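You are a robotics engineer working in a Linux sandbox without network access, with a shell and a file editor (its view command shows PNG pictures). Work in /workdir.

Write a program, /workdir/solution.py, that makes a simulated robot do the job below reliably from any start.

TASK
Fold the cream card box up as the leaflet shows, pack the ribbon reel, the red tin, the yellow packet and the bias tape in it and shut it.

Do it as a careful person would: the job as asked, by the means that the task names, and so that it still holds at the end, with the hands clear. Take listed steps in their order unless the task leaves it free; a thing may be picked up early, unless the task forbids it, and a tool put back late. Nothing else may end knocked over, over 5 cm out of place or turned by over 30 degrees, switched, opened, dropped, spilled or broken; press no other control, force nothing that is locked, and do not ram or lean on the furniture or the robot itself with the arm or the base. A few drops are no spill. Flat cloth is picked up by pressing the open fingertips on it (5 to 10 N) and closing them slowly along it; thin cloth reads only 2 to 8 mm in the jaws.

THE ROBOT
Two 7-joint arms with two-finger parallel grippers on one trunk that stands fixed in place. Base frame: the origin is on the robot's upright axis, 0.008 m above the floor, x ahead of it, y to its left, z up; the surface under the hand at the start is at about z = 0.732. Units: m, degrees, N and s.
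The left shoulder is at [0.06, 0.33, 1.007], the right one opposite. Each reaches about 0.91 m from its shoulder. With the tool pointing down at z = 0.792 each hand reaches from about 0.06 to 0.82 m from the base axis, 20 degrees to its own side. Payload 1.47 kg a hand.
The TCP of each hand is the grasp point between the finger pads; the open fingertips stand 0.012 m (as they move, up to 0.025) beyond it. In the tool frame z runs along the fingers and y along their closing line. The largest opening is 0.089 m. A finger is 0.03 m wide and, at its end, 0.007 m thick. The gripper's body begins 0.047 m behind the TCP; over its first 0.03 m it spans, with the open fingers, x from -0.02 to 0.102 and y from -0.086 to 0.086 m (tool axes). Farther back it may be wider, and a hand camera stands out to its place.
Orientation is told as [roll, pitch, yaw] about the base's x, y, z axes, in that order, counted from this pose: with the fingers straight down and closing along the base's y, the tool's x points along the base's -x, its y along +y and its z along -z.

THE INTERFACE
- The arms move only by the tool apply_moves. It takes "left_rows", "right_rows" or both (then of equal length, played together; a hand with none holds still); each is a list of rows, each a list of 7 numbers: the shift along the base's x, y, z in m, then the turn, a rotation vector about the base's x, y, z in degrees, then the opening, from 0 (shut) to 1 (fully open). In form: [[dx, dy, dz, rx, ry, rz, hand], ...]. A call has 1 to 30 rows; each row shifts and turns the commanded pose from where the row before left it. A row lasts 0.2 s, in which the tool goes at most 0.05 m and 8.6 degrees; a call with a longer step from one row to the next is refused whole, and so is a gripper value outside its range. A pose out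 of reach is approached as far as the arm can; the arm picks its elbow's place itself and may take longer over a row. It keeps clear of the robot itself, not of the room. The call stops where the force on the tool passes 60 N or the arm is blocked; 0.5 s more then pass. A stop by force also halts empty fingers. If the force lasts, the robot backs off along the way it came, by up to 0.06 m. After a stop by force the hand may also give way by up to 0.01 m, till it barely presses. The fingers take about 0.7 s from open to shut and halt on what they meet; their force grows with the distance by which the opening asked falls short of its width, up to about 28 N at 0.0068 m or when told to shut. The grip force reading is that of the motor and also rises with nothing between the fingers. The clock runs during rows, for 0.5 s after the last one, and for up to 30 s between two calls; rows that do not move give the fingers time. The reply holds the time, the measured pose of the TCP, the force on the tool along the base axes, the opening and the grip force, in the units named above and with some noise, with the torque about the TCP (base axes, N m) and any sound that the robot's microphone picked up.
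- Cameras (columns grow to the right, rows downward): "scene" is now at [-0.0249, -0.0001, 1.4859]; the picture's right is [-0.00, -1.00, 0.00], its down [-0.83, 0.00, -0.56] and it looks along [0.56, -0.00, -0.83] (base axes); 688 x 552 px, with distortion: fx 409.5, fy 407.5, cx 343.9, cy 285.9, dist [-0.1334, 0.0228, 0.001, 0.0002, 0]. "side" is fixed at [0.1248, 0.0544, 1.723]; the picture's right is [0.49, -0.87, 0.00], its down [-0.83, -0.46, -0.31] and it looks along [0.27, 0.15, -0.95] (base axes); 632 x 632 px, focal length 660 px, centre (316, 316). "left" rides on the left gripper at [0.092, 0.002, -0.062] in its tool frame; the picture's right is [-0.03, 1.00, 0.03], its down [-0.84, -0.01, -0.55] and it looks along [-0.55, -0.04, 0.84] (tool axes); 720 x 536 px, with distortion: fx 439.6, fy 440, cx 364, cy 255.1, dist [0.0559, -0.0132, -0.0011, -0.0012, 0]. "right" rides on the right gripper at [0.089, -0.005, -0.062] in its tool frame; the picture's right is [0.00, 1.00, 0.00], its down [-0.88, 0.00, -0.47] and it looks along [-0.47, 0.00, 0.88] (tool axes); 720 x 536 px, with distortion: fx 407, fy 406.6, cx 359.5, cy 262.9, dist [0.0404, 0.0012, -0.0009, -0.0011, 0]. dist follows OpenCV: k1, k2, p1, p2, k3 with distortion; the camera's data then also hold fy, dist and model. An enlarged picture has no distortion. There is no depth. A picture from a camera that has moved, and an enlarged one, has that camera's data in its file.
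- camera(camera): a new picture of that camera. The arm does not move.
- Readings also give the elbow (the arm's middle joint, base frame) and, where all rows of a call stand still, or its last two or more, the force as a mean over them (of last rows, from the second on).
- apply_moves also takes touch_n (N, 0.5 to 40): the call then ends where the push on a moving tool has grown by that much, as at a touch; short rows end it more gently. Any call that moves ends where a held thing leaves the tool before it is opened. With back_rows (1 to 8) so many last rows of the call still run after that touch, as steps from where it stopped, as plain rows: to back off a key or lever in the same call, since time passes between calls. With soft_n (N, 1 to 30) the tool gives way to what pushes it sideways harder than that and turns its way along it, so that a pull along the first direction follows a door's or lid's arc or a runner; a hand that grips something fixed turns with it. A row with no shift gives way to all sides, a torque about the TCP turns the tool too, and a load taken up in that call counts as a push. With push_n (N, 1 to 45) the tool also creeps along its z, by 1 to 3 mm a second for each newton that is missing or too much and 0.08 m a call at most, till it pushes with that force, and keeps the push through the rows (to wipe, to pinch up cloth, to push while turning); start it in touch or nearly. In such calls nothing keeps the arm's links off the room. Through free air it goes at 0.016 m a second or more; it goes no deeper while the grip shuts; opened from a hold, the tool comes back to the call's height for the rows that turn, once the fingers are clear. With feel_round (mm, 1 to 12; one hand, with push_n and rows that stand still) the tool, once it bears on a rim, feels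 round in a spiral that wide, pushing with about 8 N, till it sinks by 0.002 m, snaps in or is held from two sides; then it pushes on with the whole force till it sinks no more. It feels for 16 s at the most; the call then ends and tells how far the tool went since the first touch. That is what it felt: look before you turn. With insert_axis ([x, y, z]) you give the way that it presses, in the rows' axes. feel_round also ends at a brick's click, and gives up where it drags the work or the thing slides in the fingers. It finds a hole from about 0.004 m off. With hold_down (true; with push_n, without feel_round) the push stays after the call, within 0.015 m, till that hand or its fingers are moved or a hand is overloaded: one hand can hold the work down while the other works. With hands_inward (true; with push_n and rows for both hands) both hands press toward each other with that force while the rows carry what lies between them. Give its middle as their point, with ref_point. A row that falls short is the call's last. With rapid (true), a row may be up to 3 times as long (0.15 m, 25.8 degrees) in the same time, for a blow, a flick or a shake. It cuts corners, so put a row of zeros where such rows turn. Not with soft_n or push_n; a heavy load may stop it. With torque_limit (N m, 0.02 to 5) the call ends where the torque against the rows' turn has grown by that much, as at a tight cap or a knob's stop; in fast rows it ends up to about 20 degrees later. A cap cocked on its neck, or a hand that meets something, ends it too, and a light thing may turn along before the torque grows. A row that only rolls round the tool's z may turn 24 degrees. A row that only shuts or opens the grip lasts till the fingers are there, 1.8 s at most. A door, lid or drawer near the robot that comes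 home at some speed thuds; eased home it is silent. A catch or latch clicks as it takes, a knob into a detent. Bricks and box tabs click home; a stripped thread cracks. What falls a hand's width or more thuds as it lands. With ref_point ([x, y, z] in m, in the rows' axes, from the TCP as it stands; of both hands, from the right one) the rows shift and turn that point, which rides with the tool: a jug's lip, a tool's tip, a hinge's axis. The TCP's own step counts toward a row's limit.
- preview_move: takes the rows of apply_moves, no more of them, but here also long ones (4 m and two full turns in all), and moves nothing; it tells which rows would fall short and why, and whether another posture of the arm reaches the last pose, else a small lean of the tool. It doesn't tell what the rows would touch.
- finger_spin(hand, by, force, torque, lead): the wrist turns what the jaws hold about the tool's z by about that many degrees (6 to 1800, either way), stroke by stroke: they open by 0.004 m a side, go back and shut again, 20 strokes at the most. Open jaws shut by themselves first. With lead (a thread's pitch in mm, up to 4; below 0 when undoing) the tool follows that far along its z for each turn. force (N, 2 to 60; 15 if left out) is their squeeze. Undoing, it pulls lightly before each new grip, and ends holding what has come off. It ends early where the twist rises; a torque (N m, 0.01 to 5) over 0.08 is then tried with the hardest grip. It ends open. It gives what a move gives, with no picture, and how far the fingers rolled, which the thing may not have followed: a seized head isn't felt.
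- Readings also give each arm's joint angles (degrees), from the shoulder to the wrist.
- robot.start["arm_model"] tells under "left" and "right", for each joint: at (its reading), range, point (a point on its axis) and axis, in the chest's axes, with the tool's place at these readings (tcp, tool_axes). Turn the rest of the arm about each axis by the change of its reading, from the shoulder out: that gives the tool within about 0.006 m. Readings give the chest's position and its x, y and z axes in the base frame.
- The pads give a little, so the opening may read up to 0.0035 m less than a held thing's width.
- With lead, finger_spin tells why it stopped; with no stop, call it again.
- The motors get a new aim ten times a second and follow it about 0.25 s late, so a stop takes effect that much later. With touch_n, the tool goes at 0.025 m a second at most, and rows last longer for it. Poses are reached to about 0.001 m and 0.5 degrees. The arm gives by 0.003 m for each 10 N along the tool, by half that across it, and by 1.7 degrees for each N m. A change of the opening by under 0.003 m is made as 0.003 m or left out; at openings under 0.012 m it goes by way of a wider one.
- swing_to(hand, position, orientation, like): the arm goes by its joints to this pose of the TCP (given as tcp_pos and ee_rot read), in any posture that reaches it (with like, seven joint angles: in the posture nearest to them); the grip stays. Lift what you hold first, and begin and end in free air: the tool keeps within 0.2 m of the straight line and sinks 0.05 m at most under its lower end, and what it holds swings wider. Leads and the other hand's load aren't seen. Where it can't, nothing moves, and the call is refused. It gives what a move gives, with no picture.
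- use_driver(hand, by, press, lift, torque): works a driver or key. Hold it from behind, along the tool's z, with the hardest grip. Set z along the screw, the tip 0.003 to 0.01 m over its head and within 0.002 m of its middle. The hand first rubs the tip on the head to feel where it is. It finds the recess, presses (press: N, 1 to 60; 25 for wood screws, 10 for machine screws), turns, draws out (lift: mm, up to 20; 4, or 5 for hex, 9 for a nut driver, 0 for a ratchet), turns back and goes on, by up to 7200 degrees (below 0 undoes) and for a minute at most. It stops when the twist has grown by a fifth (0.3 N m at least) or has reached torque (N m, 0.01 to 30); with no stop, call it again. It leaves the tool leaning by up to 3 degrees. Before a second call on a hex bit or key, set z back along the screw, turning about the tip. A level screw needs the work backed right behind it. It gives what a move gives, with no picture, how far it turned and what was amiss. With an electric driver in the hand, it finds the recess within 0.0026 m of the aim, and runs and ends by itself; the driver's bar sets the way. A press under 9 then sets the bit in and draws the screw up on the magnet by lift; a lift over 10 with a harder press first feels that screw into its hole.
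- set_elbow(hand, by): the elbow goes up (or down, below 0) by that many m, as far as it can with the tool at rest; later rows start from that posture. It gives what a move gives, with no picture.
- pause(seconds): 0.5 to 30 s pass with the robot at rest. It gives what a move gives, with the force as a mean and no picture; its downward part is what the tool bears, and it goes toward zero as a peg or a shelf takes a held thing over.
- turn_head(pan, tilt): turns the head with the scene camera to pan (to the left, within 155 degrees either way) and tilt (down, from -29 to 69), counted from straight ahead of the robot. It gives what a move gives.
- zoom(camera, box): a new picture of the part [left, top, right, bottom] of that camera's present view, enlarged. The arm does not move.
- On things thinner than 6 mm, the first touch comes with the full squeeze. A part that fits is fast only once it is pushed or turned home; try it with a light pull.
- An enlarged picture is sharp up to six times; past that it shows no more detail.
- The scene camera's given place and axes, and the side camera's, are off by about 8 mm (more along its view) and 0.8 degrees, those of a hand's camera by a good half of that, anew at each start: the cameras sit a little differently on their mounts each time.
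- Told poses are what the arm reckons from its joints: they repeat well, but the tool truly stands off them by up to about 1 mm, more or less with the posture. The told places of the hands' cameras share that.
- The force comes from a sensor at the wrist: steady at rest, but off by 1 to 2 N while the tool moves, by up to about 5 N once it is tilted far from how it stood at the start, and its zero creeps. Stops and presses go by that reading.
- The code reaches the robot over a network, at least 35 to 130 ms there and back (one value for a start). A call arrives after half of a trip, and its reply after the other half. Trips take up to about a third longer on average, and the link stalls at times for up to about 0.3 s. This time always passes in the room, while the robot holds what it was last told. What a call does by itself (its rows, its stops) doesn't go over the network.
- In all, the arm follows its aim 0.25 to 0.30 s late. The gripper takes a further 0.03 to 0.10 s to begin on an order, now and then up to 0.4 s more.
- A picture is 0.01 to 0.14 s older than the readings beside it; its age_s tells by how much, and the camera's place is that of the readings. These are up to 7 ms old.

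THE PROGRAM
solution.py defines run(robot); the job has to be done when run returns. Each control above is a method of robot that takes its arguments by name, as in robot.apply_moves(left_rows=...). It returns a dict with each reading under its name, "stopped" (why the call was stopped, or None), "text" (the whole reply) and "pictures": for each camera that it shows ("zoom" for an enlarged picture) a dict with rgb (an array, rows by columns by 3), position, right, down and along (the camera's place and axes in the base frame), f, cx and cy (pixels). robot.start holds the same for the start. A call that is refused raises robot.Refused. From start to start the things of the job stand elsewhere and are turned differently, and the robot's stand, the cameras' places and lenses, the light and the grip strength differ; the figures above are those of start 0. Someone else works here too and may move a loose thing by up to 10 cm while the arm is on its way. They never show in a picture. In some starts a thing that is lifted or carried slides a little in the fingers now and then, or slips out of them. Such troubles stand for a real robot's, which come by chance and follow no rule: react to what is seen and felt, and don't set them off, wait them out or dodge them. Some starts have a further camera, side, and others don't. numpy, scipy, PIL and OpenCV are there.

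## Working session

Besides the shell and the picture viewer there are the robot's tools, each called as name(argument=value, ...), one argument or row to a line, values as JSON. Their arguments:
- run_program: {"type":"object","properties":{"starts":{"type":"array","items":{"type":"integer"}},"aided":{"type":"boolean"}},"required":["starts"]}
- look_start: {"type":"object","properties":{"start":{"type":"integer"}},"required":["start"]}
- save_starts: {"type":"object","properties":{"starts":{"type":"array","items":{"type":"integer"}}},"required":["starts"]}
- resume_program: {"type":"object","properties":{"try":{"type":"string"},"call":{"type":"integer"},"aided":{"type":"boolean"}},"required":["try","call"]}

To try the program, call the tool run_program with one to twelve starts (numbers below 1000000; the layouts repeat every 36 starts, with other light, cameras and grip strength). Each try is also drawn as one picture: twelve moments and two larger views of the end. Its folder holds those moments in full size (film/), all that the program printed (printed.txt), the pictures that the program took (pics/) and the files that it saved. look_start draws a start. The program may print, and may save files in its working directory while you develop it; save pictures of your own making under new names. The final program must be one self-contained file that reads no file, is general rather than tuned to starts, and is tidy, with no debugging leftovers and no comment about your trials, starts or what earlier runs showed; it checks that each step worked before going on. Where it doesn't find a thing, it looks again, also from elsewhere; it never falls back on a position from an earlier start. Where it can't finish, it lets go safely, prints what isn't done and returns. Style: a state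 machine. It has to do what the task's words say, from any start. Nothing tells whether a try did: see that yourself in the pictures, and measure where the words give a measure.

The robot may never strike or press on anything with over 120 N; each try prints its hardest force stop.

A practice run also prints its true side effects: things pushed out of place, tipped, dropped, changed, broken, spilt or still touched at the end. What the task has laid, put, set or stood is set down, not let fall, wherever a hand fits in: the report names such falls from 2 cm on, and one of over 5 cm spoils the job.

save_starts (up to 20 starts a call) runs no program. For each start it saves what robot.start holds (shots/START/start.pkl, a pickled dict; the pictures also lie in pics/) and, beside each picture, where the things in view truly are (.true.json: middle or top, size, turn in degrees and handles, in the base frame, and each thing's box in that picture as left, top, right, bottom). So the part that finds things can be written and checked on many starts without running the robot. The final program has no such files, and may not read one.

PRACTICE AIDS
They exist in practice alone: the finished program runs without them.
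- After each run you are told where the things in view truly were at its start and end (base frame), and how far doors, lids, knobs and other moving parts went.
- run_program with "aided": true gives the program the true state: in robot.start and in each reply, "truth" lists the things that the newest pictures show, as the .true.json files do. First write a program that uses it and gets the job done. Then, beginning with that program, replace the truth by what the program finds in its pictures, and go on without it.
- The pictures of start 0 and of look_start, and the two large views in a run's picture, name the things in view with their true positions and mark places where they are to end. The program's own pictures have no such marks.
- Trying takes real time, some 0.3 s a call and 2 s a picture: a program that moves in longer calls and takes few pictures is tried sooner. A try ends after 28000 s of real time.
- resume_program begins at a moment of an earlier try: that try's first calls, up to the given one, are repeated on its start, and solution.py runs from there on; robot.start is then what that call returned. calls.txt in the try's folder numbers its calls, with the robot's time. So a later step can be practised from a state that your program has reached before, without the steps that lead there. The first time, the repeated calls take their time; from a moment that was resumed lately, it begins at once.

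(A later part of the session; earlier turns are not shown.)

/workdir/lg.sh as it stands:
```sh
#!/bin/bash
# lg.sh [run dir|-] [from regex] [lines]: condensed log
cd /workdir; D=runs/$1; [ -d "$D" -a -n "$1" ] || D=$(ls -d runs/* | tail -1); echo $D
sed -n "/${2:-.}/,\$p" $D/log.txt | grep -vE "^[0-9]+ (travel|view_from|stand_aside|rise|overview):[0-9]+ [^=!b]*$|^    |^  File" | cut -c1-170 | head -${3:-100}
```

run_program(
  starts=[14,16,22,27,33,3,10,21],
  aided=true,
)

```text
start 14: the program ran to its end; ended at 232 s after 113 calls; force stops 1, the hardest at 67 N; side effects: notions box is still touched; picture: runs/059_start14/film.png
truly, at the start (base frame, m): cream card box middle [0.379, 0.04, 0.745], turned -4.0 degrees; ribbon reel middle [0.339, -0.177, 0.754], turned -12.0 degrees; cream card box inside top [0.379, 0.042, 0.747], turned -4.0 degrees; red tin middle [0.275, -0.179, 0.752], turned 4.0 degrees; yellow packet middle [0.422, -0.215, 0.752], turned 149.0 degrees; bias tape middle [0.573, 0.026, 0.753], turned 80.0 degrees; cream card box back wall middle [0.387, 0.148, 0.745], turned to -0.0 degrees (shut 90.0, open 0.0); cream card box left back ear middle [0.274, 0.156, 0.745], turned to 0.0 degrees (shut 90.0, open 0.0); cream card box left side middle [0.266, 0.048, 0.745], turned to -0.0 degrees (shut 90.0, open 0.0); cream card box right back ear middle [0.5, 0.14, 0.745], turned to 0.0 degrees (shut 90.0, open 0.0); cream card box lid middle [0.394, 0.251, 0.745], turned to 0.0 degrees (shut 90.0, open 0.0); cream card box right side middle [0.492, 0.032, 0.745], turned to -0.0 degrees (shut 90.0, open 0.0); cream card box left lid wing middle [0.292, 0.262, 0.745], turned to 0.0 degrees (shut 90.0, open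 0.0); cream card box inner wall middle [0.367, -0.127, 0.745], turned to -0.0 degrees (shut 90.0, open 0.0); cream card box right lid wing middle [0.497, 0.247, 0.745], turned to 0.0 degrees (shut 90.0, open 0.0); cream card box front wall middle [0.371, -0.068, 0.745], turned to -0.0 degrees (shut 90.0, open 0.0)
truly, at the end (base frame, m): cream card box middle [0.36, 0.05, 0.745], turned 4.0 degrees; ribbon reel middle [0.337, -0.24, 0.754], turned -11.0 degrees; cream card box inside top [0.36, 0.051, 0.747], turned 4.0 degrees; red tin middle [0.359, -0.319, 0.752], turned 4.0 degrees; yellow packet middle [0.422, -0.215, 0.752], turned 149.0 degrees; bias tape middle [0.573, 0.026, 0.753], turned 80.0 degrees; cream card box back wall middle [0.352, 0.158, 0.745], turned to 0.0 degrees (shut 90.0, open 0.0); cream card box left back ear middle [0.295, 0.122, 0.774], turned to 92.3 degrees (shut 90.0, open 0.0); cream card box right back ear middle [0.414, 0.131, 0.775], turned to 91.2 degrees (shut 90.0, open 0.0); cream card box left side middle [0.272, 0.043, 0.772], turned to 85.7 degrees (shut 90.0, open 0.0); cream card box right side middle [0.449, 0.056, 0.772], turned to 83.9 degrees (shut 90.0, open 0.0); cream card box lid middle [0.345, 0.26, 0.745], turned to -0.0 degrees (shut 90.0, open 0.0); cream card box front wall middle [0.368, -0.058, 0.746], turned to 0.1 degrees (shut 90.0, open 0.0); cream card box right front ear middle [0.469, -0.048, 0.771], turned to -23.9 degrees (shut 90.0, open 0.0); cream card box left front ear middle [0.267, -0.062, 0.771], turned to -26.7 degrees (shut 90.0, open 0.0); cream card box wall top middle [0.37, -0.088, 0.746], turned to 0.5 degrees (shut 90.0, open 0.0)
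truly, parts that move: cream card box back wall turns from 90 (shut) to 0 (open) degrees: -0 at the start, -0 to -0 on the way, 0 at the end; cream card box left back ear turns from 90 (shut) to 0 (open) degrees: 0 at the start, -50.8 to 169.6 on the way, 92.3 at the end; cream card box left side turns from 90 (shut) to 0 (open) degrees: -0 at the start, -0 to 152.5 on the way, 85.7 at the end; cream card box right back ear turns from 90 (shut) to 0 (open) degrees: 0 at the start, -50.7 to 171.4 on the way, 91.2 at the end; cream card box lid turns from 90 (shut) to 0 (open) degrees: 0 at the start, 0 to 0 on the way, -0 at the end; cream card box right side turns from 90 (shut) to 0 (open) degrees: -0 at the start, -0 to 152.6 on the way, 83.9 at the end; cream card box left lid wing turns from 90 (shut) to 0 (open) degrees: 0 at the start, 0 to 0 on the way, 0 at the end; cream card box inner wall turns from 90 (shut) to 0 (open) degrees: -0 at the start, -0 to 0.4 on the way, 0.4 at the end

start 16: the program ran to its end; ended at 305 s after 138 calls; force stops 0; side effects: notions box is still touched; picture: runs/059_start16/film.png
truly, at the start (base frame, m): cream card box middle [0.6, 0.146, 0.744], turned -1.0 degrees; ribbon reel middle [0.738, -0.099, 0.752], turned -32.0 degrees; cream card box inside top [0.6, 0.147, 0.745], turned -1.0 degrees; red tin middle [0.524, -0.112, 0.751], turned 117.0 degrees; yellow packet middle [0.632, -0.101, 0.75], turned -152.0 degrees; bias tape middle [0.817, -0.009, 0.752], turned -76.0 degrees; cream card box left side middle [0.487, 0.148, 0.744], turned to -0.0 degrees (shut 90.0, open 0.0); cream card box left front ear middle [0.484, 0.041, 0.744], turned to -0.0 degrees (shut 90.0, open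 0.0); cream card box inner wall middle [0.596, -0.022, 0.744], turned to -0.0 degrees (shut 90.0, open 0.0); cream card box left back ear middle [0.489, 0.256, 0.744], turned to 0.0 degrees (shut 90.0, open 0.0); cream card box wall top middle [0.597, 0.008, 0.744], turned to -0.0 degrees (shut 90.0, open 0.0); cream card box front wall middle [0.597, 0.037, 0.744], turned to -0.0 degrees (shut 90.0, open 0.0); cream card box back wall middle [0.602, 0.254, 0.744], turned to -0.0 degrees (shut 90.0, open 0.0); cream card box right front ear middle [0.71, 0.035, 0.744], turned to -0.0 degrees (shut 90.0, open 0.0); cream card box left lid wing middle [0.502, 0.363, 0.744], turned to 0.0 degrees (shut 90.0, open 0.0); cream card box lid middle [0.605, 0.357, 0.744], turned to 0.0 degrees (shut 90.0, open 0.0)
truly, at the end (base frame, m): cream card box middle [0.549, 0.115, 0.744], turned 0.0 degrees; ribbon reel middle [0.738, -0.099, 0.752], turned -32.0 degrees; cream card box inside top [0.549, 0.117, 0.745], turned 0.0 degrees; red tin middle [0.577, -0.205, 0.751], turned 117.0 degrees; yellow packet middle [0.69, -0.179, 0.75], turned -77.0 degrees; bias tape middle [0.817, -0.009, 0.752], turned -76.0 degrees; cream card box left back ear middle [0.488, 0.19, 0.774], turned to 97.5 degrees (shut 90.0, open 0.0); cream card box right back ear middle [0.609, 0.193, 0.773], turned to 91.0 degrees (shut 90.0, open 0.0); cream card box back wall middle [0.549, 0.224, 0.744], turned to 0.0 degrees (shut 90.0, open 0.0); cream card box left side middle [0.459, 0.116, 0.77], turned to 83.5 degrees (shut 90.0, open 0.0); cream card box right front ear middle [0.608, 0.038, 0.773], turned to 91.5 degrees (shut 90.0, open 0.0); cream card box right side middle [0.638,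 0.115, 0.77], turned to 84.4 degrees (shut 90.0, open 0.0); cream card box left front ear middle [0.488, 0.038, 0.774], turned to 91.3 degrees (shut 90.0, open 0.0); cream card box front wall middle [0.548, 0.007, 0.744], turned to 0.0 degrees (shut 90.0, open 0.0); cream card box wall top middle [0.548, -0.023, 0.744], turned to 0.0 degrees (shut 90.0, open 0.0); cream card box inner wall middle [0.548, -0.052, 0.744], turned to 0.0 degrees (shut 90.0, open 0.0)
truly, parts that move: cream card box left side turns from 90 (shut) to 0 (open) degrees: -0 at the start, -0.3 to 146.8 on the way, 83.5 at the end; cream card box left front ear turns from 90 (shut) to 0 (open) degrees: -0 at the start, -27.9 to 172 on the way, 91.3 at the end; cream card box inner wall turns from 90 (shut) to 0 (open) degrees: -0 at the start, -0.1 to -0 on the way, 0 at the end; cream card box left back ear turns from 90 (shut) to 0 (open) degrees: 0 at the start, -27.9 to 170.2 on the way, 97.5 at the end; cream card box wall top turns from 90 (shut) to 0 (open) degrees: -0 at the start, -0 to 0.1 on the way, 0 at the end; cream card box front wall turns from 90 (shut) to 0 (open) degrees: -0 at the start, -0 to 0.6 on the way, 0 at the end; cream card box back wall turns from 90 (shut) to 0 (open) degrees: -0 at the start, -0.1 to -0 on the way, 0 at the end; cream card box right front ear turns from 90 (shut) to 0 (open) degrees: -0 at the start, -42.5 to 171.9 on the way, 91.5 at the end

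start 22: the program ran to its end; ended at 560 s after 264 calls; force stops 0; side effects: none; picture: runs/059_start22/film.png
truly, at the start (base frame, m): cream card box middle [0.445, 0.124, 0.734], turned -7.0 degrees; ribbon reel middle [0.332, -0.173, 0.742], turned -69.0 degrees; cream card box inside top [0.445, 0.126, 0.736], turned -7.0 degrees; red tin middle [0.593, -0.119, 0.741], turned 35.0 degrees; yellow packet middle [0.392, -0.145, 0.741], turned -53.0 degrees; bias tape middle [0.491, -0.148, 0.741], turned -74.0 degrees; cream card box back wall middle [0.457, 0.231, 0.734], turned to -0.0 degrees (shut 90.0, open 0.0); cream card box left side middle [0.332, 0.137, 0.734], turned to -0.0 degrees (shut 90.0, open 0.0); cream card box left back ear middle [0.345, 0.244, 0.734], turned to 0.0 degrees (shut 90.0, open 0.0); cream card box right side middle [0.557, 0.111, 0.734], turned to -0.0 degrees (shut 90.0, open 0.0); cream card box front wall middle [0.432, 0.016, 0.734], turned to -0.0 degrees (shut 90.0, open 0.0); cream card box right back ear middle [0.569, 0.218, 0.734], turned to 0.0 degrees (shut 90.0, open 0.0); cream card box wall top middle [0.429, -0.013, 0.734], turned to -0.0 degrees (shut 90.0, open 0.0); cream card box left front ear middle [0.32, 0.03, 0.734], turned to -0.0 degrees (shut 90.0, open 0.0); cream card box lid middle [0.469, 0.334, 0.734], turned to 0.0 degrees (shut 90.0, open 0.0); cream card box right front ear middle [0.545, 0.004, 0.734], turned to -0.0 degrees (shut 90.0, open 0.0)
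truly, at the end (base frame, m): cream card box middle [0.44, 0.039, 0.734], turned 4.0 degrees; ribbon reel middle [0.467, 0.082, 0.745], turned -140.0 degrees; cream card box inside top [0.44, 0.041, 0.736], turned 4.0 degrees; red tin middle [0.411, 0.0, 0.744], turned 25.0 degrees; yellow packet middle [0.481, 0.013, 0.744], turned -86.0 degrees; bias tape middle [0.4, 0.072, 0.744], turned -86.0 degrees
truly, parts that move: cream card box back wall turns from 90 (shut) to 0 (open) degrees: -0 at the start, -0.1 to 90.6 on the way, 87 at the end; cream card box left side turns from 90 (shut) to 0 (open) degrees: -0 at the start, -0 to 149.3 on the way, 89.1 at the end; cream card box left back ear turns from 90 (shut) to 0 (open) degrees: 0 at the start, -38.4 to 172 on the way, 89.4 at the end; cream card box right side turns from 90 (shut) to 0 (open) degrees: -0 at the start, -0 to 147.9 on the way, 89.4 at the end; cream card box front wall turns from 90 (shut) to 0 (open) degrees: -0 at the start, -0 to 91.4 on the way, 89.6 at the end; cream card box right back ear turns from 90 (shut) to 0 (open) degrees: 0 at the start, -32.1 to 172 on the way, 89.4 at the end; cream card box wall top turns from 90 (shut) to 0 (open) degrees: -0 at the start, -0.3 to 82.4 on the way, 78.7 at the end; cream card box left front ear turns from 90 (shut) to 0 (open) degrees: -0 at the start, -38.4 to 170.7 on the way, 89.6 at the end

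start 27: the program ran to its end; ended at 235 s after 103 calls; force stops 0; side effects: notions box is still touched; picture: runs/059_start27/film.png
truly, at the start (base frame, m): cream card box middle [0.526, 0.139, 0.747], turned -79.0 degrees; ribbon reel middle [0.297, -0.032, 0.756], turned -136.0 degrees; cream card box inside top [0.527, 0.139, 0.749], turned -79.0 degrees; red tin middle [0.526, -0.181, 0.755], turned 161.0 degrees; yellow packet middle [0.474, -0.099, 0.755], turned -106.0 degrees; bias tape middle [0.375, -0.055, 0.755], turned -168.0 degrees; cream card box left front ear middle [0.398, 0.229, 0.747], turned to -0.0 degrees (shut 90.0, open 0.0); cream card box front wall middle [0.42, 0.118, 0.747], turned to -0.0 degrees (shut 90.0, open 0.0); cream card box wall top middle [0.39, 0.112, 0.747], turned to -0.0 degrees (shut 90.0, open 0.0); cream card box left side middle [0.504, 0.25, 0.747], turned to -0.0 degrees (shut 90.0, open 0.0); cream card box inner wall middle [0.361, 0.106, 0.747], turned to -0.0 degrees (shut 90.0, open 0.0); cream card box right front ear middle [0.442, 0.007, 0.747], turned to -0.0 degrees (shut 90.0, open 0.0); cream card box left back ear middle [0.609, 0.27, 0.747], turned to 0.0 degrees (shut 90.0, open 0.0); cream card box right side middle [0.548, 0.028, 0.747], turned to -0.0 degrees (shut 90.0, open 0.0); cream card box back wall middle [0.632, 0.16, 0.747], turned to -0.0 degrees (shut 90.0, open 0.0); leaflet middle [0.831, -0.112, 0.878], turned -122.0 degrees
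truly, at the end (base frame, m): cream card box middle [0.482, 0.181, 0.747], turned -11.0 degrees; ribbon reel middle [0.297, -0.032, 0.756], turned -136.0 degrees; cream card box inside top [0.482, 0.183, 0.749], turned -11.0 degrees; red tin middle [0.526, -0.181, 0.755], turned 161.0 degrees; yellow packet middle [0.474, -0.099, 0.755], turned -106.0 degrees; bias tape middle [0.365, -0.102, 0.755], turned 127.0 degrees; cream card box front wall middle [0.462, 0.075, 0.747], turned to 0.1 degrees (shut 90.0, open 0.0); cream card box left side middle [0.394, 0.198, 0.774], turned to 83.1 degrees (shut 90.0, open 0.0); cream card box wall top middle [0.456, 0.046, 0.747], turned to 0.5 degrees (shut 90.0, open 0.0); cream card box right side middle [0.569, 0.165, 0.774], turned to 83.9 degrees (shut 90.0, open 0.0); cream card box left front ear middle [0.367, 0.094, 0.773], turned to -13.0 degrees (shut 90.0, open 0.0); cream card box right front ear middle [0.559, 0.059, 0.773], turned to -17.4 degrees (shut 90.0, open 0.0); cream card box inner wall middle [0.451, 0.017, 0.748], turned to 0.3 degrees (shut 90.0, open 0.0); cream card box left back ear middle [0.436, 0.269, 0.777], turned to 90.5 degrees (shut 90.0, open 0.0); cream card box right back ear middle [0.555, 0.247, 0.777], turned to 90.8 degrees (shut 90.0, open 0.0); cream card box back wall middle [0.502, 0.288, 0.747], turned to 0.0 degrees (shut 90.0, open 0.0)
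truly, parts that move: cream card box left front ear turns from 90 (shut) to 0 (open) degrees: -0 at the start, -27.9 to -0 on the way, -13 at the end; cream card box front wall turns from 90 (shut) to 0 (open) degrees: -0 at the start, -0 to 1.8 on the way, 0.1 at the end; cream card box wall top turns from 90 (shut) to 0 (open) degrees: -0 at the start, -0 to 0.6 on the way, 0.5 at the end; cream card box left side turns from 90 (shut) to 0 (open) degrees: -0 at the start, -0.1 to 146.8 on the way, 83.1 at the end; cream card box inner wall turns from 90 (shut) to 0 (open) degrees: -0 at the start, -0 to 0.3 on the way, 0.3 at the end; cream card box right front ear turns from 90 (shut) to 0 (open) degrees: -0 at the start, -38.4 to -0 on the way, -17.4 at the end; cream card box left back ear turns from 90 (shut) to 0 (open) degrees: 0 at the start, -27.9 to 171 on the way, 90.5 at the end; cream card box right side turns from 90 (shut) to 0 (open) degrees: -0 at the start, -0 to 149.4 on the way, 83.9 at the end

start 33: the program ran to its end; ended at 251 s after 125 calls; force stops 0; side effects: notions box is still touched; picture: runs/059_start33/film.png
truly, at the start (base frame, m): cream card box middle [0.653, 0.178, 0.734], turned -24.0 degrees; ribbon reel middle [0.5, 0.004, 0.742], turned 54.0 degrees; cream card box inside top [0.654, 0.18, 0.735], turned -24.0 degrees; red tin middle [0.431, 0.065, 0.741], turned 66.0 degrees; yellow packet middle [0.413, -0.068, 0.74], turned -68.0 degrees; bias tape middle [0.624, -0.162, 0.741], turned 37.0 degrees; cream card box left front ear middle [0.506, 0.125, 0.734], turned to -0.0 degrees (shut 90.0, open 0.0); cream card box left side middle [0.55, 0.224, 0.734], turned to -0.0 degrees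 (shut 90.0, open 0.0); cream card box inner wall middle [0.586, 0.025, 0.734], turned to -0.0 degrees (shut 90.0, open 0.0); cream card box left back ear middle [0.593, 0.322, 0.734], turned to 0.0 degrees (shut 90.0, open 0.0); cream card box wall top middle [0.598, 0.052, 0.734], turned to -0.0 degrees (shut 90.0, open 0.0); cream card box front wall middle [0.61, 0.079, 0.734], turned to -0.0 degrees (shut 90.0, open 0.0); cream card box back wall middle [0.697, 0.277, 0.734], turned to -0.0 degrees (shut 90.0, open 0.0); cream card box right front ear middle [0.713, 0.034, 0.734], turned to -0.0 degrees (shut 90.0, open 0.0); cream card box left lid wing middle [0.646, 0.416, 0.734], turned to 0.0 degrees (shut 90.0, open 0.0)
truly, at the end (base frame, m): cream card box middle [0.578, 0.084, 0.734], turned -28.0 degrees; ribbon reel middle [0.411, -0.156, 0.742], turned 54.0 degrees; cream card box inside top [0.579, 0.085, 0.735], turned -28.0 degrees; red tin middle [0.34, -0.114, 0.741], turned 66.0 degrees; yellow packet middle [0.339, -0.209, 0.74], turned -67.0 degrees; bias tape middle [0.624, -0.162, 0.741], turned 37.0 degrees; cream card box left side middle [0.499, 0.125, 0.76], turned to 85.0 degrees (shut 90.0, open 0.0); cream card box front wall middle [0.528, -0.012, 0.734], turned to 0.4 degrees (shut 90.0, open 0.0); cream card box left front ear middle [0.446, 0.032, 0.76], turned to -8.5 degrees (shut 90.0, open 0.0); cream card box wall top middle [0.514, -0.039, 0.734], turned to 0.0 degrees (shut 90.0, open 0.0); cream card box right side middle [0.657, 0.043, 0.76], turned to 84.1 degrees (shut 90.0, open 0.0); cream card box right back ear middle [0.667, 0.125, 0.763], turned to 91.7 degrees (shut 90.0, open 0.0); cream card box right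 front ear middle [0.614, -0.055, 0.759], turned to -13.3 degrees (shut 90.0, open 0.0); cream card box inner wall middle [0.501, -0.065, 0.734], turned to -0.0 degrees (shut 90.0, open 0.0); cream card box back wall middle [0.628, 0.18, 0.734], turned to 0.0 degrees (shut 90.0, open 0.0); cream card box left back ear middle [0.557, 0.214, 0.761], turned to 20.0 degrees (shut 90.0, open 0.0)
truly, parts that move: cream card box left front ear turns from 90 (shut) to 0 (open) degrees: -0 at the start, -21.1 to -0 on the way, -8.5 at the end; cream card box left side turns from 90 (shut) to 0 (open) degrees: -0 at the start, -0.6 to 143.8 on the way, 85 at the end; cream card box inner wall turns from 90 (shut) to 0 (open) degrees: -0 at the start, -0 to -0 on the way, -0 at the end; cream card box left back ear turns from 90 (shut) to 0 (open) degrees: 0 at the start, -21.1 to 43.8 on the way, 20 at the end; cream card box wall top turns from 90 (shut) to 0 (open) degrees: -0 at the start, -0 to 0.1 on the way, 0 at the end; cream card box front wall turns from 90 (shut) to 0 (open) degrees: -0 at the start, -0 to 0.8 on the way, 0.4 at the end; cream card box back wall turns from 90 (shut) to 0 (open) degrees: -0 at the start, -1.8 to -0 on the way, 0 at the end; cream card box right front ear turns from 90 (shut) to 0 (open) degrees: -0 at the start, -28.6 to -0 on the way, -13.3 at the end

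start 3: the program ran to its end; ended at 327 s after 142 calls; force stops 0; side effects: notions box back is still touched; picture: runs/059_start3/film.png
truly, at the start (base frame, m): cream card box middle [0.369, 0.229, 0.733], turned -16.0 degrees; ribbon reel middle [0.29, -0.122, 0.741], turned 103.0 degrees; cream card box inside top [0.37, 0.23, 0.734], turned -16.0 degrees; red tin middle [0.473, -0.182, 0.74], turned -79.0 degrees; yellow packet middle [0.356, -0.061, 0.74], turned 173.0 degrees; bias tape middle [0.263, -0.006, 0.74], turned 80.0 degrees; cream card box right front ear middle [0.447, 0.093, 0.733], turned to -0.0 degrees (shut 90.0, open 0.0); cream card box inner wall middle [0.321, 0.068, 0.733], turned to -0.0 degrees (shut 90.0, open 0.0); cream card box wall top middle [0.33, 0.096, 0.733], turned to -0.0 degrees (shut 90.0, open 0.0); cream card box right side middle [0.478, 0.196, 0.733], turned to -0.0 degrees (shut 90.0, open 0.0); cream card box front wall middle [0.338, 0.125, 0.733], turned to -0.0 degrees (shut 90.0, open 0.0); cream card box back wall middle [0.4, 0.332, 0.733], turned to -0.0 degrees (shut 90.0, open 0.0); cream card box right back ear middle [0.508, 0.3, 0.733], turned to 0.0 degrees (shut 90.0, open 0.0); cream card box left side middle [0.261, 0.261, 0.733], turned to -0.0 degrees (shut 90.0, open 0.0); cream card box left front ear middle [0.23, 0.158, 0.733], turned to -0.0 degrees (shut 90.0, open 0.0); leaflet middle [0.724, 0.185, 0.864], turned -89.0 degrees
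truly, at the end (base frame, m): cream card box middle [0.429, 0.182, 0.733], turned 6.0 degrees; ribbon reel middle [0.29, -0.122, 0.741], turned 103.0 degrees; cream card box inside top [0.429, 0.184, 0.734], turned 6.0 degrees; red tin middle [0.473, -0.182, 0.74], turned -79.0 degrees; yellow packet middle [0.356, -0.061, 0.74], turned 173.0 degrees; bias tape middle [0.376, -0.161, 0.74], turned 118.0 degrees; cream card box back wall middle [0.417, 0.29, 0.733], turned to 0.0 degrees (shut 90.0, open 0.0); cream card box right back ear middle [0.478, 0.267, 0.76], turned to 90.3 degrees (shut 90.0, open 0.0); cream card box left back ear middle [0.361, 0.253, 0.761], turned to 91.5 degrees (shut 90.0, open 0.0); cream card box inner wall middle [0.439, 0.093, 0.79], turned to 71.3 degrees (shut 90.0, open 0.0); cream card box right front ear middle [0.495, 0.111, 0.76], turned to 89.1 degrees (shut 90.0, open 0.0); cream card box right side middle [0.516, 0.192, 0.759], turned to 87.8 degrees (shut 90.0, open 0.0); cream card box wall top middle [0.442, 0.068, 0.778], turned to 37.9 degrees (shut 90.0, open 0.0); cream card box front wall middle [0.44, 0.085, 0.754], turned to 51.0 degrees (shut 90.0, open 0.0); cream card box left side middle [0.341, 0.173, 0.759], turned to 85.6 degrees (shut 90.0, open 0.0); cream card box left front ear middle [0.379, 0.097, 0.761], turned to 88.4 degrees (shut 90.0, open 0.0)
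truly, parts that move: cream card box right front ear turns from 90 (shut) to 0 (open) degrees: -0 at the start, -30 to 172 on the way, 89.1 at the end; cream card box inner wall turns from 90 (shut) to 0 (open) degrees: -0 at the start, -0 to 132.7 on the way, 71.3 at the end; cream card box wall top turns from 90 (shut) to 0 (open) degrees: -0 at the start, -0 to 71 on the way, 37.9 at the end; cream card box right side turns from 90 (shut) to 0 (open) degrees: -0 at the start, -0 to 147.4 on the way, 87.8 at the end; cream card box front wall turns from 90 (shut) to 0 (open) degrees: -0 at the start, -0 to 92.2 on the way, 51 at the end; cream card box back wall turns from 90 (shut) to 0 (open) degrees: -0 at the start, -0 to 0.1 on the way, 0 at the end; cream card box right back ear turns from 90 (shut) to 0 (open) degrees: 0 at the start, -29.9 to 170.9 on the way, 90.3 at the end; cream card box left side turns from 90 (shut) to 0 (open) degrees: -0 at the start, -0 to 143.8 on the way, 85.6 at the end

start 10: the program ran to its end; ended at 171 s after 85 calls; force stops 0; side effects: notion hooks broken; notions box is still touched; picture: runs/059_start10/film.png
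truly, at the start (base frame, m): cream card box middle [0.545, 0.136, 0.747], turned 18.0 degrees; ribbon reel middle [0.525, -0.153, 0.756], turned -79.0 degrees; cream card box inside top [0.545, 0.137, 0.748], turned 18.0 degrees; red tin middle [0.72, -0.007, 0.754], turned 127.0 degrees; yellow packet middle [0.461, -0.083, 0.754], turned 128.0 degrees; bias tape middle [0.592, -0.175, 0.755], turned -145.0 degrees; cream card box left side middle [0.438, 0.1, 0.747], turned to -0.0 degrees (shut 90.0, open 0.0); cream card box left back ear middle [0.404, 0.202, 0.747], turned to 0.0 degrees (shut 90.0, open 0.0); cream card box left front ear middle [0.472, -0.002, 0.747], turned to -0.0 degrees (shut 90.0, open 0.0); cream card box inner wall middle [0.598, -0.023, 0.747], turned to -0.0 degrees (shut 90.0, open 0.0); cream card box back wall middle [0.511, 0.238, 0.747], turned to -0.0 degrees (shut 90.0, open 0.0); cream card box wall top middle [0.589, 0.005, 0.747], turned to -0.0 degrees (shut 90.0, open 0.0); cream card box left lid wing middle [0.381, 0.307, 0.747], turned to 0.0 degrees (shut 90.0, open 0.0); cream card box front wall middle [0.58, 0.033, 0.747], turned to -0.0 degrees (shut 90.0, open 0.0); cream card box lid middle [0.479, 0.336, 0.747], turned to 0.0 degrees (shut 90.0, open 0.0); cream card box right side middle [0.653, 0.171, 0.747], turned to -0.0 degrees (shut 90.0, open 0.0)
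truly, at the end (base frame, m): cream card box middle [0.529, 0.112, 0.747], turned 5.0 degrees; ribbon reel middle [0.525, -0.153, 0.756], turned -79.0 degrees; cream card box inside top [0.529, 0.114, 0.748], turned 5.0 degrees; red tin middle [0.681, -0.135, 0.754], turned 127.0 degrees; yellow packet middle [0.45, -0.173, 0.754], turned 111.0 degrees; bias tape middle [0.592, -0.175, 0.755], turned -145.0 degrees; cream card box front wall middle [0.539, 0.004, 0.747], turned to 0.1 degrees (shut 90.0, open 0.0); cream card box left side middle [0.417, 0.102, 0.749], turned to 4.9 degrees (shut 90.0, open 0.0); cream card box back wall middle [0.52, 0.22, 0.747], turned to 0.0 degrees (shut 90.0, open 0.0); cream card box right side middle [0.617, 0.12, 0.773], turned to 86.6 degrees (shut 90.0, open 0.0); cream card box wall top middle [0.541, -0.025, 0.747], turned to 0.0 degrees (shut 90.0, open 0.0); cream card box left back ear middle [0.407, 0.21, 0.75], turned to 1.1 degrees (shut 90.0, open 0.0); cream card box right front ear middle [0.633, 0.014, 0.773], turned to -12.7 degrees (shut 90.0, open 0.0); cream card box inner wall middle [0.544, -0.055, 0.747], turned to -0.0 degrees (shut 90.0, open 0.0); cream card box left front ear middle [0.426, -0.005, 0.749], turned to 0.0 degrees (shut 90.0, open 0.0); cream card box right back ear middle [0.614, 0.227, 0.773], turned to -12.6 degrees (shut 90.0, open 0.0)
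truly, parts that move: cream card box left side turns from 90 (shut) to 0 (open) degrees: -0 at the start, -0 to 5 on the way, 4.9 at the end; cream card box left back ear turns from 90 (shut) to 0 (open) degrees: 0 at the start, 0 to 2.6 on the way, 1.1 at the end; cream card box left front ear turns from 90 (shut) to 0 (open) degrees: -0 at the start, -0 to -0 on the way, 0 at the end; cream card box inner wall turns from 90 (shut) to 0 (open) degrees: -0 at the start, -0 to -0 on the way, -0 at the end; cream card box back wall turns from 90 (shut) to 0 (open) degrees: -0 at the start, -0 to -0 on the way, 0 at the end; cream card box wall top turns from 90 (shut) to 0 (open) degrees: -0 at the start, -0 to -0 on the way, 0 at the end; cream card box left lid wing turns from 90 (shut) to 0 (open) degrees: 0 at the start, 0 to 0 on the way, 0 at the end; cream card box front wall turns from 90 (shut) to 0 (open) degrees: -0 at the start, -0 to 0.3 on the way, 0.1 at the end

start 21: the program ran to its end; ended at 660 s after 308 calls; force stops 0; side effects: none; picture: runs/059_start21/film.png
truly, at the start (base frame, m): cream card box middle [0.576, 0.167, 0.738], turned 8.0 degrees; ribbon reel middle [0.377, -0.109, 0.746], turned -82.0 degrees; cream card box inside top [0.576, 0.168, 0.74], turned 8.0 degrees; red tin middle [0.591, -0.174, 0.745], turned -18.0 degrees; yellow packet middle [0.375, 0.031, 0.744], turned -92.0 degrees; bias tape middle [0.446, -0.031, 0.746], turned 94.0 degrees; cream card box left side middle [0.464, 0.152, 0.738], turned to -0.0 degrees (shut 90.0, open 0.0); cream card box left back ear middle [0.45, 0.258, 0.738], turned to 0.0 degrees (shut 90.0, open 0.0); cream card box left front ear middle [0.478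, 0.045, 0.738], turned to -0.0 degrees (shut 90.0, open 0.0); cream card box back wall middle [0.562, 0.274, 0.738], turned to -0.0 degrees (shut 90.0, open 0.0); cream card box left lid wing middle [0.446, 0.366, 0.738], turned to 0.0 degrees (shut 90.0, open 0.0); cream card box front wall middle [0.591, 0.059, 0.738], turned to -0.0 degrees (shut 90.0, open 0.0); cream card box lid middle [0.548, 0.376, 0.738], turned to -0.0 degrees (shut 90.0, open 0.0); cream card box wall top middle [0.595, 0.03, 0.738], turned to -0.0 degrees (shut 90.0, open 0.0); cream card box inner wall middle [0.598, 0.0, 0.738], turned to -0.0 degrees (shut 90.0, open 0.0); cream card box right side middle [0.688, 0.182, 0.738], turned to -0.0 degrees (shut 90.0, open 0.0)
truly, at the end (base frame, m): cream card box middle [0.511, -0.019, 0.738], turned 4.0 degrees; ribbon reel middle [0.537, 0.023, 0.749], turned -137.0 degrees; cream card box inside top [0.511, -0.017, 0.74], turned 4.0 degrees; red tin middle [0.482, -0.059, 0.748], turned -28.0 degrees; yellow packet middle [0.552, -0.047, 0.747], turned -86.0 degrees; bias tape middle [0.471, 0.011, 0.749], turned 94.0 degrees
truly, parts that move: cream card box left side turns from 90 (shut) to 0 (open) degrees: -0 at the start, -0 to 146.5 on the way, 89 at the end; cream card box left back ear turns from 90 (shut) to 0 (open) degrees: 0 at the start, -27.9 to 170.7 on the way, 89.4 at the end; cream card box left front ear turns from 90 (shut) to 0 (open) degrees: -0 at the start, -27.9 to 171.2 on the way, 89.6 at the end; cream card box back wall turns from 90 (shut) to 0 (open) degrees: -0 at the start, -0.1 to 90.5 on the way, 87.1 at the end; cream card box left lid wing turns from 90 (shut) to 0 (open) degrees: 0 at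 the start, 0 to 151.1 on the way, 89.4 at the end; cream card box front wall turns from 90 (shut) to 0 (open) degrees: -0 at the start, -0 to 92 on the way, 89.5 at the end; cream card box lid turns from 90 (shut) to 0 (open) degrees: -0 at the start, -0 to 92.7 on the way, 92.7 at the end; cream card box wall top turns from 90 (shut) to 0 (open) degrees: -0 at the start, -0 to 86.4 on the way, 82.9 at the end
```

```bash
cd /workdir && for s in 14 16 27 33; do echo "#### $s"; grep -E "choose_place" runs/059_start$s/log.txt; ./lg.sh 059_start$s . 1000 | grep -v "^END\|Traceback\|RuntimeE" | tail -7; done; echo "#### 3";  ./lg.sh 059_start3 "== front_wall" 30;
```

```text
#### 14
  # choose_place 360,50,744,5
  # choose_place 430,20,744,5
  # measure_fold 94 (1.29/0.11)
107 unload:993  r(-1.6,-31.5,8.9) w0.0 F(-1.0,-0.1,3.2) box(-0.5,-1.0,-0.3,0.0)
== front_ears call 108 t 225.1
  # sight_box 360.0,49.8,743.9,4.5 n66 share 0.34 doubt 1.1 err(-1.0,0.2,-0.5)
111 travel:630  l(1.2,44.8,107.3) w0.0 F(-0.5,-0.2,0.5) box(-1.0,0.2,-0.5,0.0)
113 brace:989  l(0.6,45.0,7.8) w0.0 F(-10.5,10.8,61.0) box(0.0,0.2,-0.5,0.0) !!stopped in row 7 (left hand): the force on the tool passed its limit at 67 N (the readings 
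Setback in folding in the front ears: the move was stopped: stopped in row 7 (left hand): the force on the tool passed its limit at 67 N (the readings are from after the 
#### 16
  # choose_place 550,90,743,0
  # choose_place 540,-50,743,5
== front_wall call 131 t 285.9
132 brace:989  l(-1.7,42.9,8.2) w0.0 F(-0.1,1.4,3.1) box(0.7,0.6,0.7,0.0)
135 pry:1022  r(-2.9,-138.2,1.9) w88.8 F(0.1,-2.8,-0.1) box(0.7,9.6,-0.3,0.0)
136 pry:1030  r(-6.0,-109.4,43.3) w88.8 F(0.0,0.1,-0.2) box(-0.2,23.6,-0.3,0.0)
137 pry:1031  r(0.1,-152.2,23.3) w88.8 F(-0.3,0.6,-0.2)
138 front_wall:1143  r(0.6,-54.2,92.3) w88.8 F(-0.0,0.3,-0.1)
Setback in folding up the front wall: the front wall did not come up.
#### 27
  # choose_place 480,180,746,-10
  # choose_place 530,-20,746,10
  # measure_fold 91 (1.24/0.12)
98 fold_ear:1078  l(-57.3,103.5,16.8) w0.0 F(-0.2,0.5,-0.2) EBl=76
99 fold_ear:1080  l(-85.4,48.9,22.5) w59.9 F(0.3,0.2,-0.3) Sl=82 EBl=144
100 fold_ear:1082  l(-85.5,48.0,21.9) w11.8 F(0.3,-0.4,0.1) Sl=85 EBl=171
101 fold_ear:1083  l(-85.6,99.2,100.4) w59.9 F(0.1,-0.2,-0.4) Sl=83 EBl=90
  # sight_box 475.4,172.5,745.9,-11.8 n49 share 0.19 doubt 37.8 err(4.7,9.7,0.8)
Setback in folding in the back ears: the box is not where it was.
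#### 33
  # choose_place 550,110,732,-10
  # choose_place 550,-60,732,5
121 fold_ear:1083  l(-86.9,98.4,101.1) w59.9 F(0.2,0.0,0.0) box(27.1,-20.0,-16.6,0.0)
122 travel:630  l(-0.5,129.8,178.6) w88.8 F(0.1,0.0,0.2) box(27.1,-20.0,-17.6,0.0)
  # sight_box 575.1,83.7,732.2,-28.1 n138 share 0.45 doubt 1.0 err(2.4,1.6,0.1)
124 travel:630  l(-0.1,129.8,178.5) w88.8 F(0.3,0.1,0.3) box(2.4,1.6,0.1,0.0)
  # sight_box 576.9,83.5,732.2,-27.6 n134 share 0.53 doubt 1.1 err(0.7,0.9,-0.4)
  # measure_fold 0 (0.14/0.07)
Setback in folding in the back ears: the ear sprang back.
#### 3
runs/059_start3
== front_wall call 121 t 266.5
122 brace:989  l(-0.6,44.3,7.3) w0.0 F(-1.9,4.0,40.8)
125 pry:1022  r(-0.0,-148.3,1.6) w89.2 F(-0.3,-15.2,0.4)
126 pry:1030  r(-0.2,-121.3,47.3) w89.2 F(1.0,-6.6,6.5) T=17 I=46
127 pry:1031  r(0.3,-153.4,24.3) w88.9 F(0.2,0.2,0.5) T=4 I=19
128 front_wall:1143  r(0.1,-55.2,93.6) w88.9 F(-0.6,-1.1,2.0) F=59 T=13 I=36
129 front_wall:1146  r(0.1,-137.7,60.9) w88.9 F(-0.2,0.6,0.6) F=26 T=4 I=19
== inner_wall call 129 t 287.7
132 inner_wall:1168  r(32.2,-67.5,107.3) w89.2 F(-0.6,-1.3,2.7) EFr=96 EFl=95 F=91 T=16 I=42
133 inner_wall:1170  r(32.5,-28.9,96.5) w89.2 F(0.1,-0.4,2.6) EFr=108 EFl=105 T=21 I=48
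134 inner_wall:1171  r(31.5,-32.4,96.3) w88.9 F(-0.1,1.3,3.4) EFr=92 EFl=92
135 brace:989  l(-0.1,44.4,7.3) w0.0 F(-1.4,-6.4,41.0) F=89
136 inner_wall:1173  r(30.3,-47.0,51.3) w86.1 F(-1.0,14.1,10.1) Sr=85 Sl=85 EFr=89 EFl=89 F=84 T=14 I=104
137 inner_wall:1174  r(32.5,-62.4,42.1) w86.8 F(-1.3,22.1,10.3) Sr=90 Sl=90 F=90 T=28 I=133 box(-0.1,-3.6,0.8,0.0)
138 inner_wall:1175  r(32.2,-62.4,31.4) w89.9 F(3.2,12.0,28.1) T=71 I=103 box(-0.1,-3.6,-0.2,0.0)
139 inner_wall:1175  r(32.1,-62.4,31.4) w89.9 F(2.9,11.8,28.2)
140 inner_wall:1176  r(33.3,-63.4,41.6) w88.9 F(0.3,0.3,-0.1) Sr=88 Sl=87 F=55 T=38 I=74 box(1.3,-31.8,0.8,0.0) !!stopped in row 9 (right hand): the held thing left the t
141 take_stop:611  l(0.8,43.1,7.4) w0.0 F(2.2,-8.7,39.4) F=51 I=71
142 inner_wall:1176  r(31.7,-54.9,94.9) w88.9 F(0.1,0.4,0.0)
Setback in rolling the inner wall into its slots: the tabs did not click into their slots.
Traceback (most recent call last):
RuntimeError: no retry
END Sr=88 Sl=86 EFr=89 EFl=88 EBr=90 EBl=92 F=51 T=38 I=71 B=0 L=-0 Wr=0 Wl=0 Fl=0
```

```bash
cd /workdir && ./lg.sh 059_start10 "== place_blank" 80
```

```text
runs/059_start10
== place_blank call 15 t 33.3
  # choose_place 530,110,746,5
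  # choose_place 550,40,746,35
16 stand_aside:639 swing_to box(-0.0,0.6,-0.5,0.0)
  # items  tin(121,-189|46x46 e1)
22 pick:1292 camera
  # items  tin(120,-190|46x46 e0)
23 pick:1297  r(119.2,-188.0,40.8) w70.0 F(0.1,0.1,0.4)
24 pick:1298  r(118.9,-187.9,16.3) w70.0 F(-0.0,-0.1,0.4)
25 pick:1300  r(120.6,-189.8,12.0) w43.7 F(-0.1,-0.2,0.5)
26 carry:1314  r(41.0,-299.7,44.4) w43.7 F(-0.1,-0.1,0.2)
27 set_down:1324  r(41.2,-299.4,11.9) w43.7 F(-0.2,0.1,0.6) !touch
28 set_down:1326  r(40.9,-299.0,13.1) w52.5 F(-0.2,-0.1,0.4)
29 set_down:1327  r(39.8,-299.5,82.6) w52.5 F(-0.3,-0.2,0.5)
  # items  packet(-149,-180|54x36 e1)
36 pick:1292 camera
  # items  packet(-149,-181|54x36 e1)
37 pick:1297  r(-149.0,-181.0,32.3) w59.8 F(0.0,0.0,-0.1)
38 pick:1298  r(-149.2,-180.7,7.3) w59.8 F(0.1,0.2,0.1)
39 pick:1300  r(-149.1,-180.7,3.9) w30.1 F(-0.1,0.2,0.4) !!heard: crack
40 carry:1314  r(-190.0,-264.5,35.8) w30.1 F(-0.2,0.2,-0.1)
41 set_down:1324  r(-189.5,-264.2,3.7) w30.1 F(0.0,0.1,0.2) !touch
42 set_down:1326  r(-189.5,-264.2,4.5) w39.2 F(0.0,0.1,0.2)
43 set_down:1327  r(-189.9,-263.7,75.1) w39.5 F(-0.2,0.2,0.0)
  # sight_box 546.2,136.3,745.9,18.5 n254 share 0.97 doubt 0.4 err(-0.3,-0.3,-0.5)
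51 carry_blank:1251  l(-123.9,94.0,1.8) w89.2 F(-0.6,6.1,2.3) r(-83.5,-147.0,1.0) w88.9 F(-0.1,-6.1,1.8) box(-1.2,0.1,-0.5,0.0)
52 carry_blank:1254  l(-125.3,94.1,3.3) w88.9 F(-1.0,5.5,0.3) r(-83.4,-146.4,1.4) w88.9 F(0.7,-5.7,0.0) box(-1.9,1.3,0.5,0.0)
53 carry_blank:1254  l(-126.0,94.2,4.8) w88.9 F(-0.8,5.5,0.1) r(-83.5,-146.1,1.5) w88.9 F(0.6,-5.9,-0.1) EBl=3
54 carry_blank:1259  l(-125.2,100.6,4.5) w88.9 F(0.4,6.2,0.2) r(-131.6,-143.5,1.3) w88.9 F(-0.6,-6.7,0.3) box(-22.1,-15.1,-11.5,0.0)
55 carry_blank:1259  l(-126.1,95.0,3.8) w88.9 F(-0.8,6.0,0.2) r(-91.6,-147.2,0.7) w88.9 F(0.5,-6.0,0.1) box(-5.6,-2.1,-1.9,0.0)
56 carry_blank:1261  l(-126.0,98.4,16.0) w88.9 F(0.0,-0.9,0.0) r(-83.8,-150.3,13.3) w88.9 F(-0.1,0.1,0.0) box(-1.9,1.2,0.0,0.0)
  # sight_box 528.6,111.4,745.9,5.2 n243 share 0.93 doubt 0.4 err(-0.7,-0.3,-0.2)
== sides call 58 t 108.0
59 travel:630  r(-0.4,-199.8,129.3) w0.0 F(-0.2,0.1,-0.1) box(-0.7,-0.3,-0.2,0.0)
  # sight_box 528.8,111.3,745.9,5.2 n245 share 0.94 doubt 0.4 err(-0.8,-0.2,-0.2)
64 brace:989  r(-3.1,-30.4,7.4) w0.0 F(-3.1,-6.2,39.2)
  # sight_box 528.8,111.3,745.9,5.2 n216 share 0.83 doubt 0.4 err(-0.8,-0.2,-0.2)
67 brace:989  r(-2.9,-30.3,7.5) w0.0 F(-7.7,-5.8,39.1)
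70 pry:1022  l(93.4,37.8,1.6) w89.2 F(13.2,0.0,2.6) box(-0.7,0.7,-0.2,0.0)
71 pry:1030  l(74.7,39.3,38.6) w89.2 F(12.8,2.5,6.6) Sr=45 box(-2.7,0.9,0.8,0.0)
72 pry:1031  l(101.1,37.2,20.6) w88.9 F(-0.1,-0.7,-0.3) Sr=18
73 fold_up:1054  l(40.2,38.6,46.5) w88.9 F(2.9,-1.4,-1.0) Sr=89
74 fold_up:1062  l(8.0,37.3,28.5) w89.2 F(6.9,1.5,12.7) Sr=143 EFr=-17 EBr=-17
75 fold_up:1065 pause l(6.4,37.5,26.9) w89.2 F(6.7,0.5,10.1) r(-3.2,-29.9,7.5) w0.0 F(-8.4,-4.6,39.0) Sr=147 EFr=-28 EBr=-28
76 fold_up:1066  l(59.7,37.7,43.6) w88.9 F(-0.1,-0.7,-0.1) Sr=87 EFr=-13 EBr=-13
  # sight_box 527.2,112.2,745.9,6.5 n181 share 0.73 doubt 0.6 err(-1.2,-0.1,-0.5)
  # measure_fold 87 (1.97/0.07)
79 brace:989  r(-2.3,-30.7,7.5) w0.0 F(1.2,-5.9,40.2) box(-1.2,-0.1,-0.5,0.0)
82 pry:1022  l(-93.7,38.8,2.0) w89.2 F(-12.1,2.2,0.1) box(0.8,-0.3,-0.5,0.0)
83 pry:1030  l(-68.5,38.4,41.8) w88.9 F(0.3,-0.3,-0.1) Sl=5 box(1.8,-0.4,-1.5,0.0)
84 pry:1031  l(-101.6,37.5,20.9) w88.9 F(0.2,-0.4,0.1)
85 fold_up:1054  l(-39.0,37.6,45.9) w88.9 F(0.1,-1.0,0.3)
Setback in folding up the sides: the panel did not come up.
Traceback (most recent call last):
RuntimeError: no retry
END Sr=87 Sl=5 EFr=-13 EFl=0 EBr=-13 EBl=1 F=0 T=0 I=-0 B=0 L=0 Wr=0 Wl=0 Fl=0
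```

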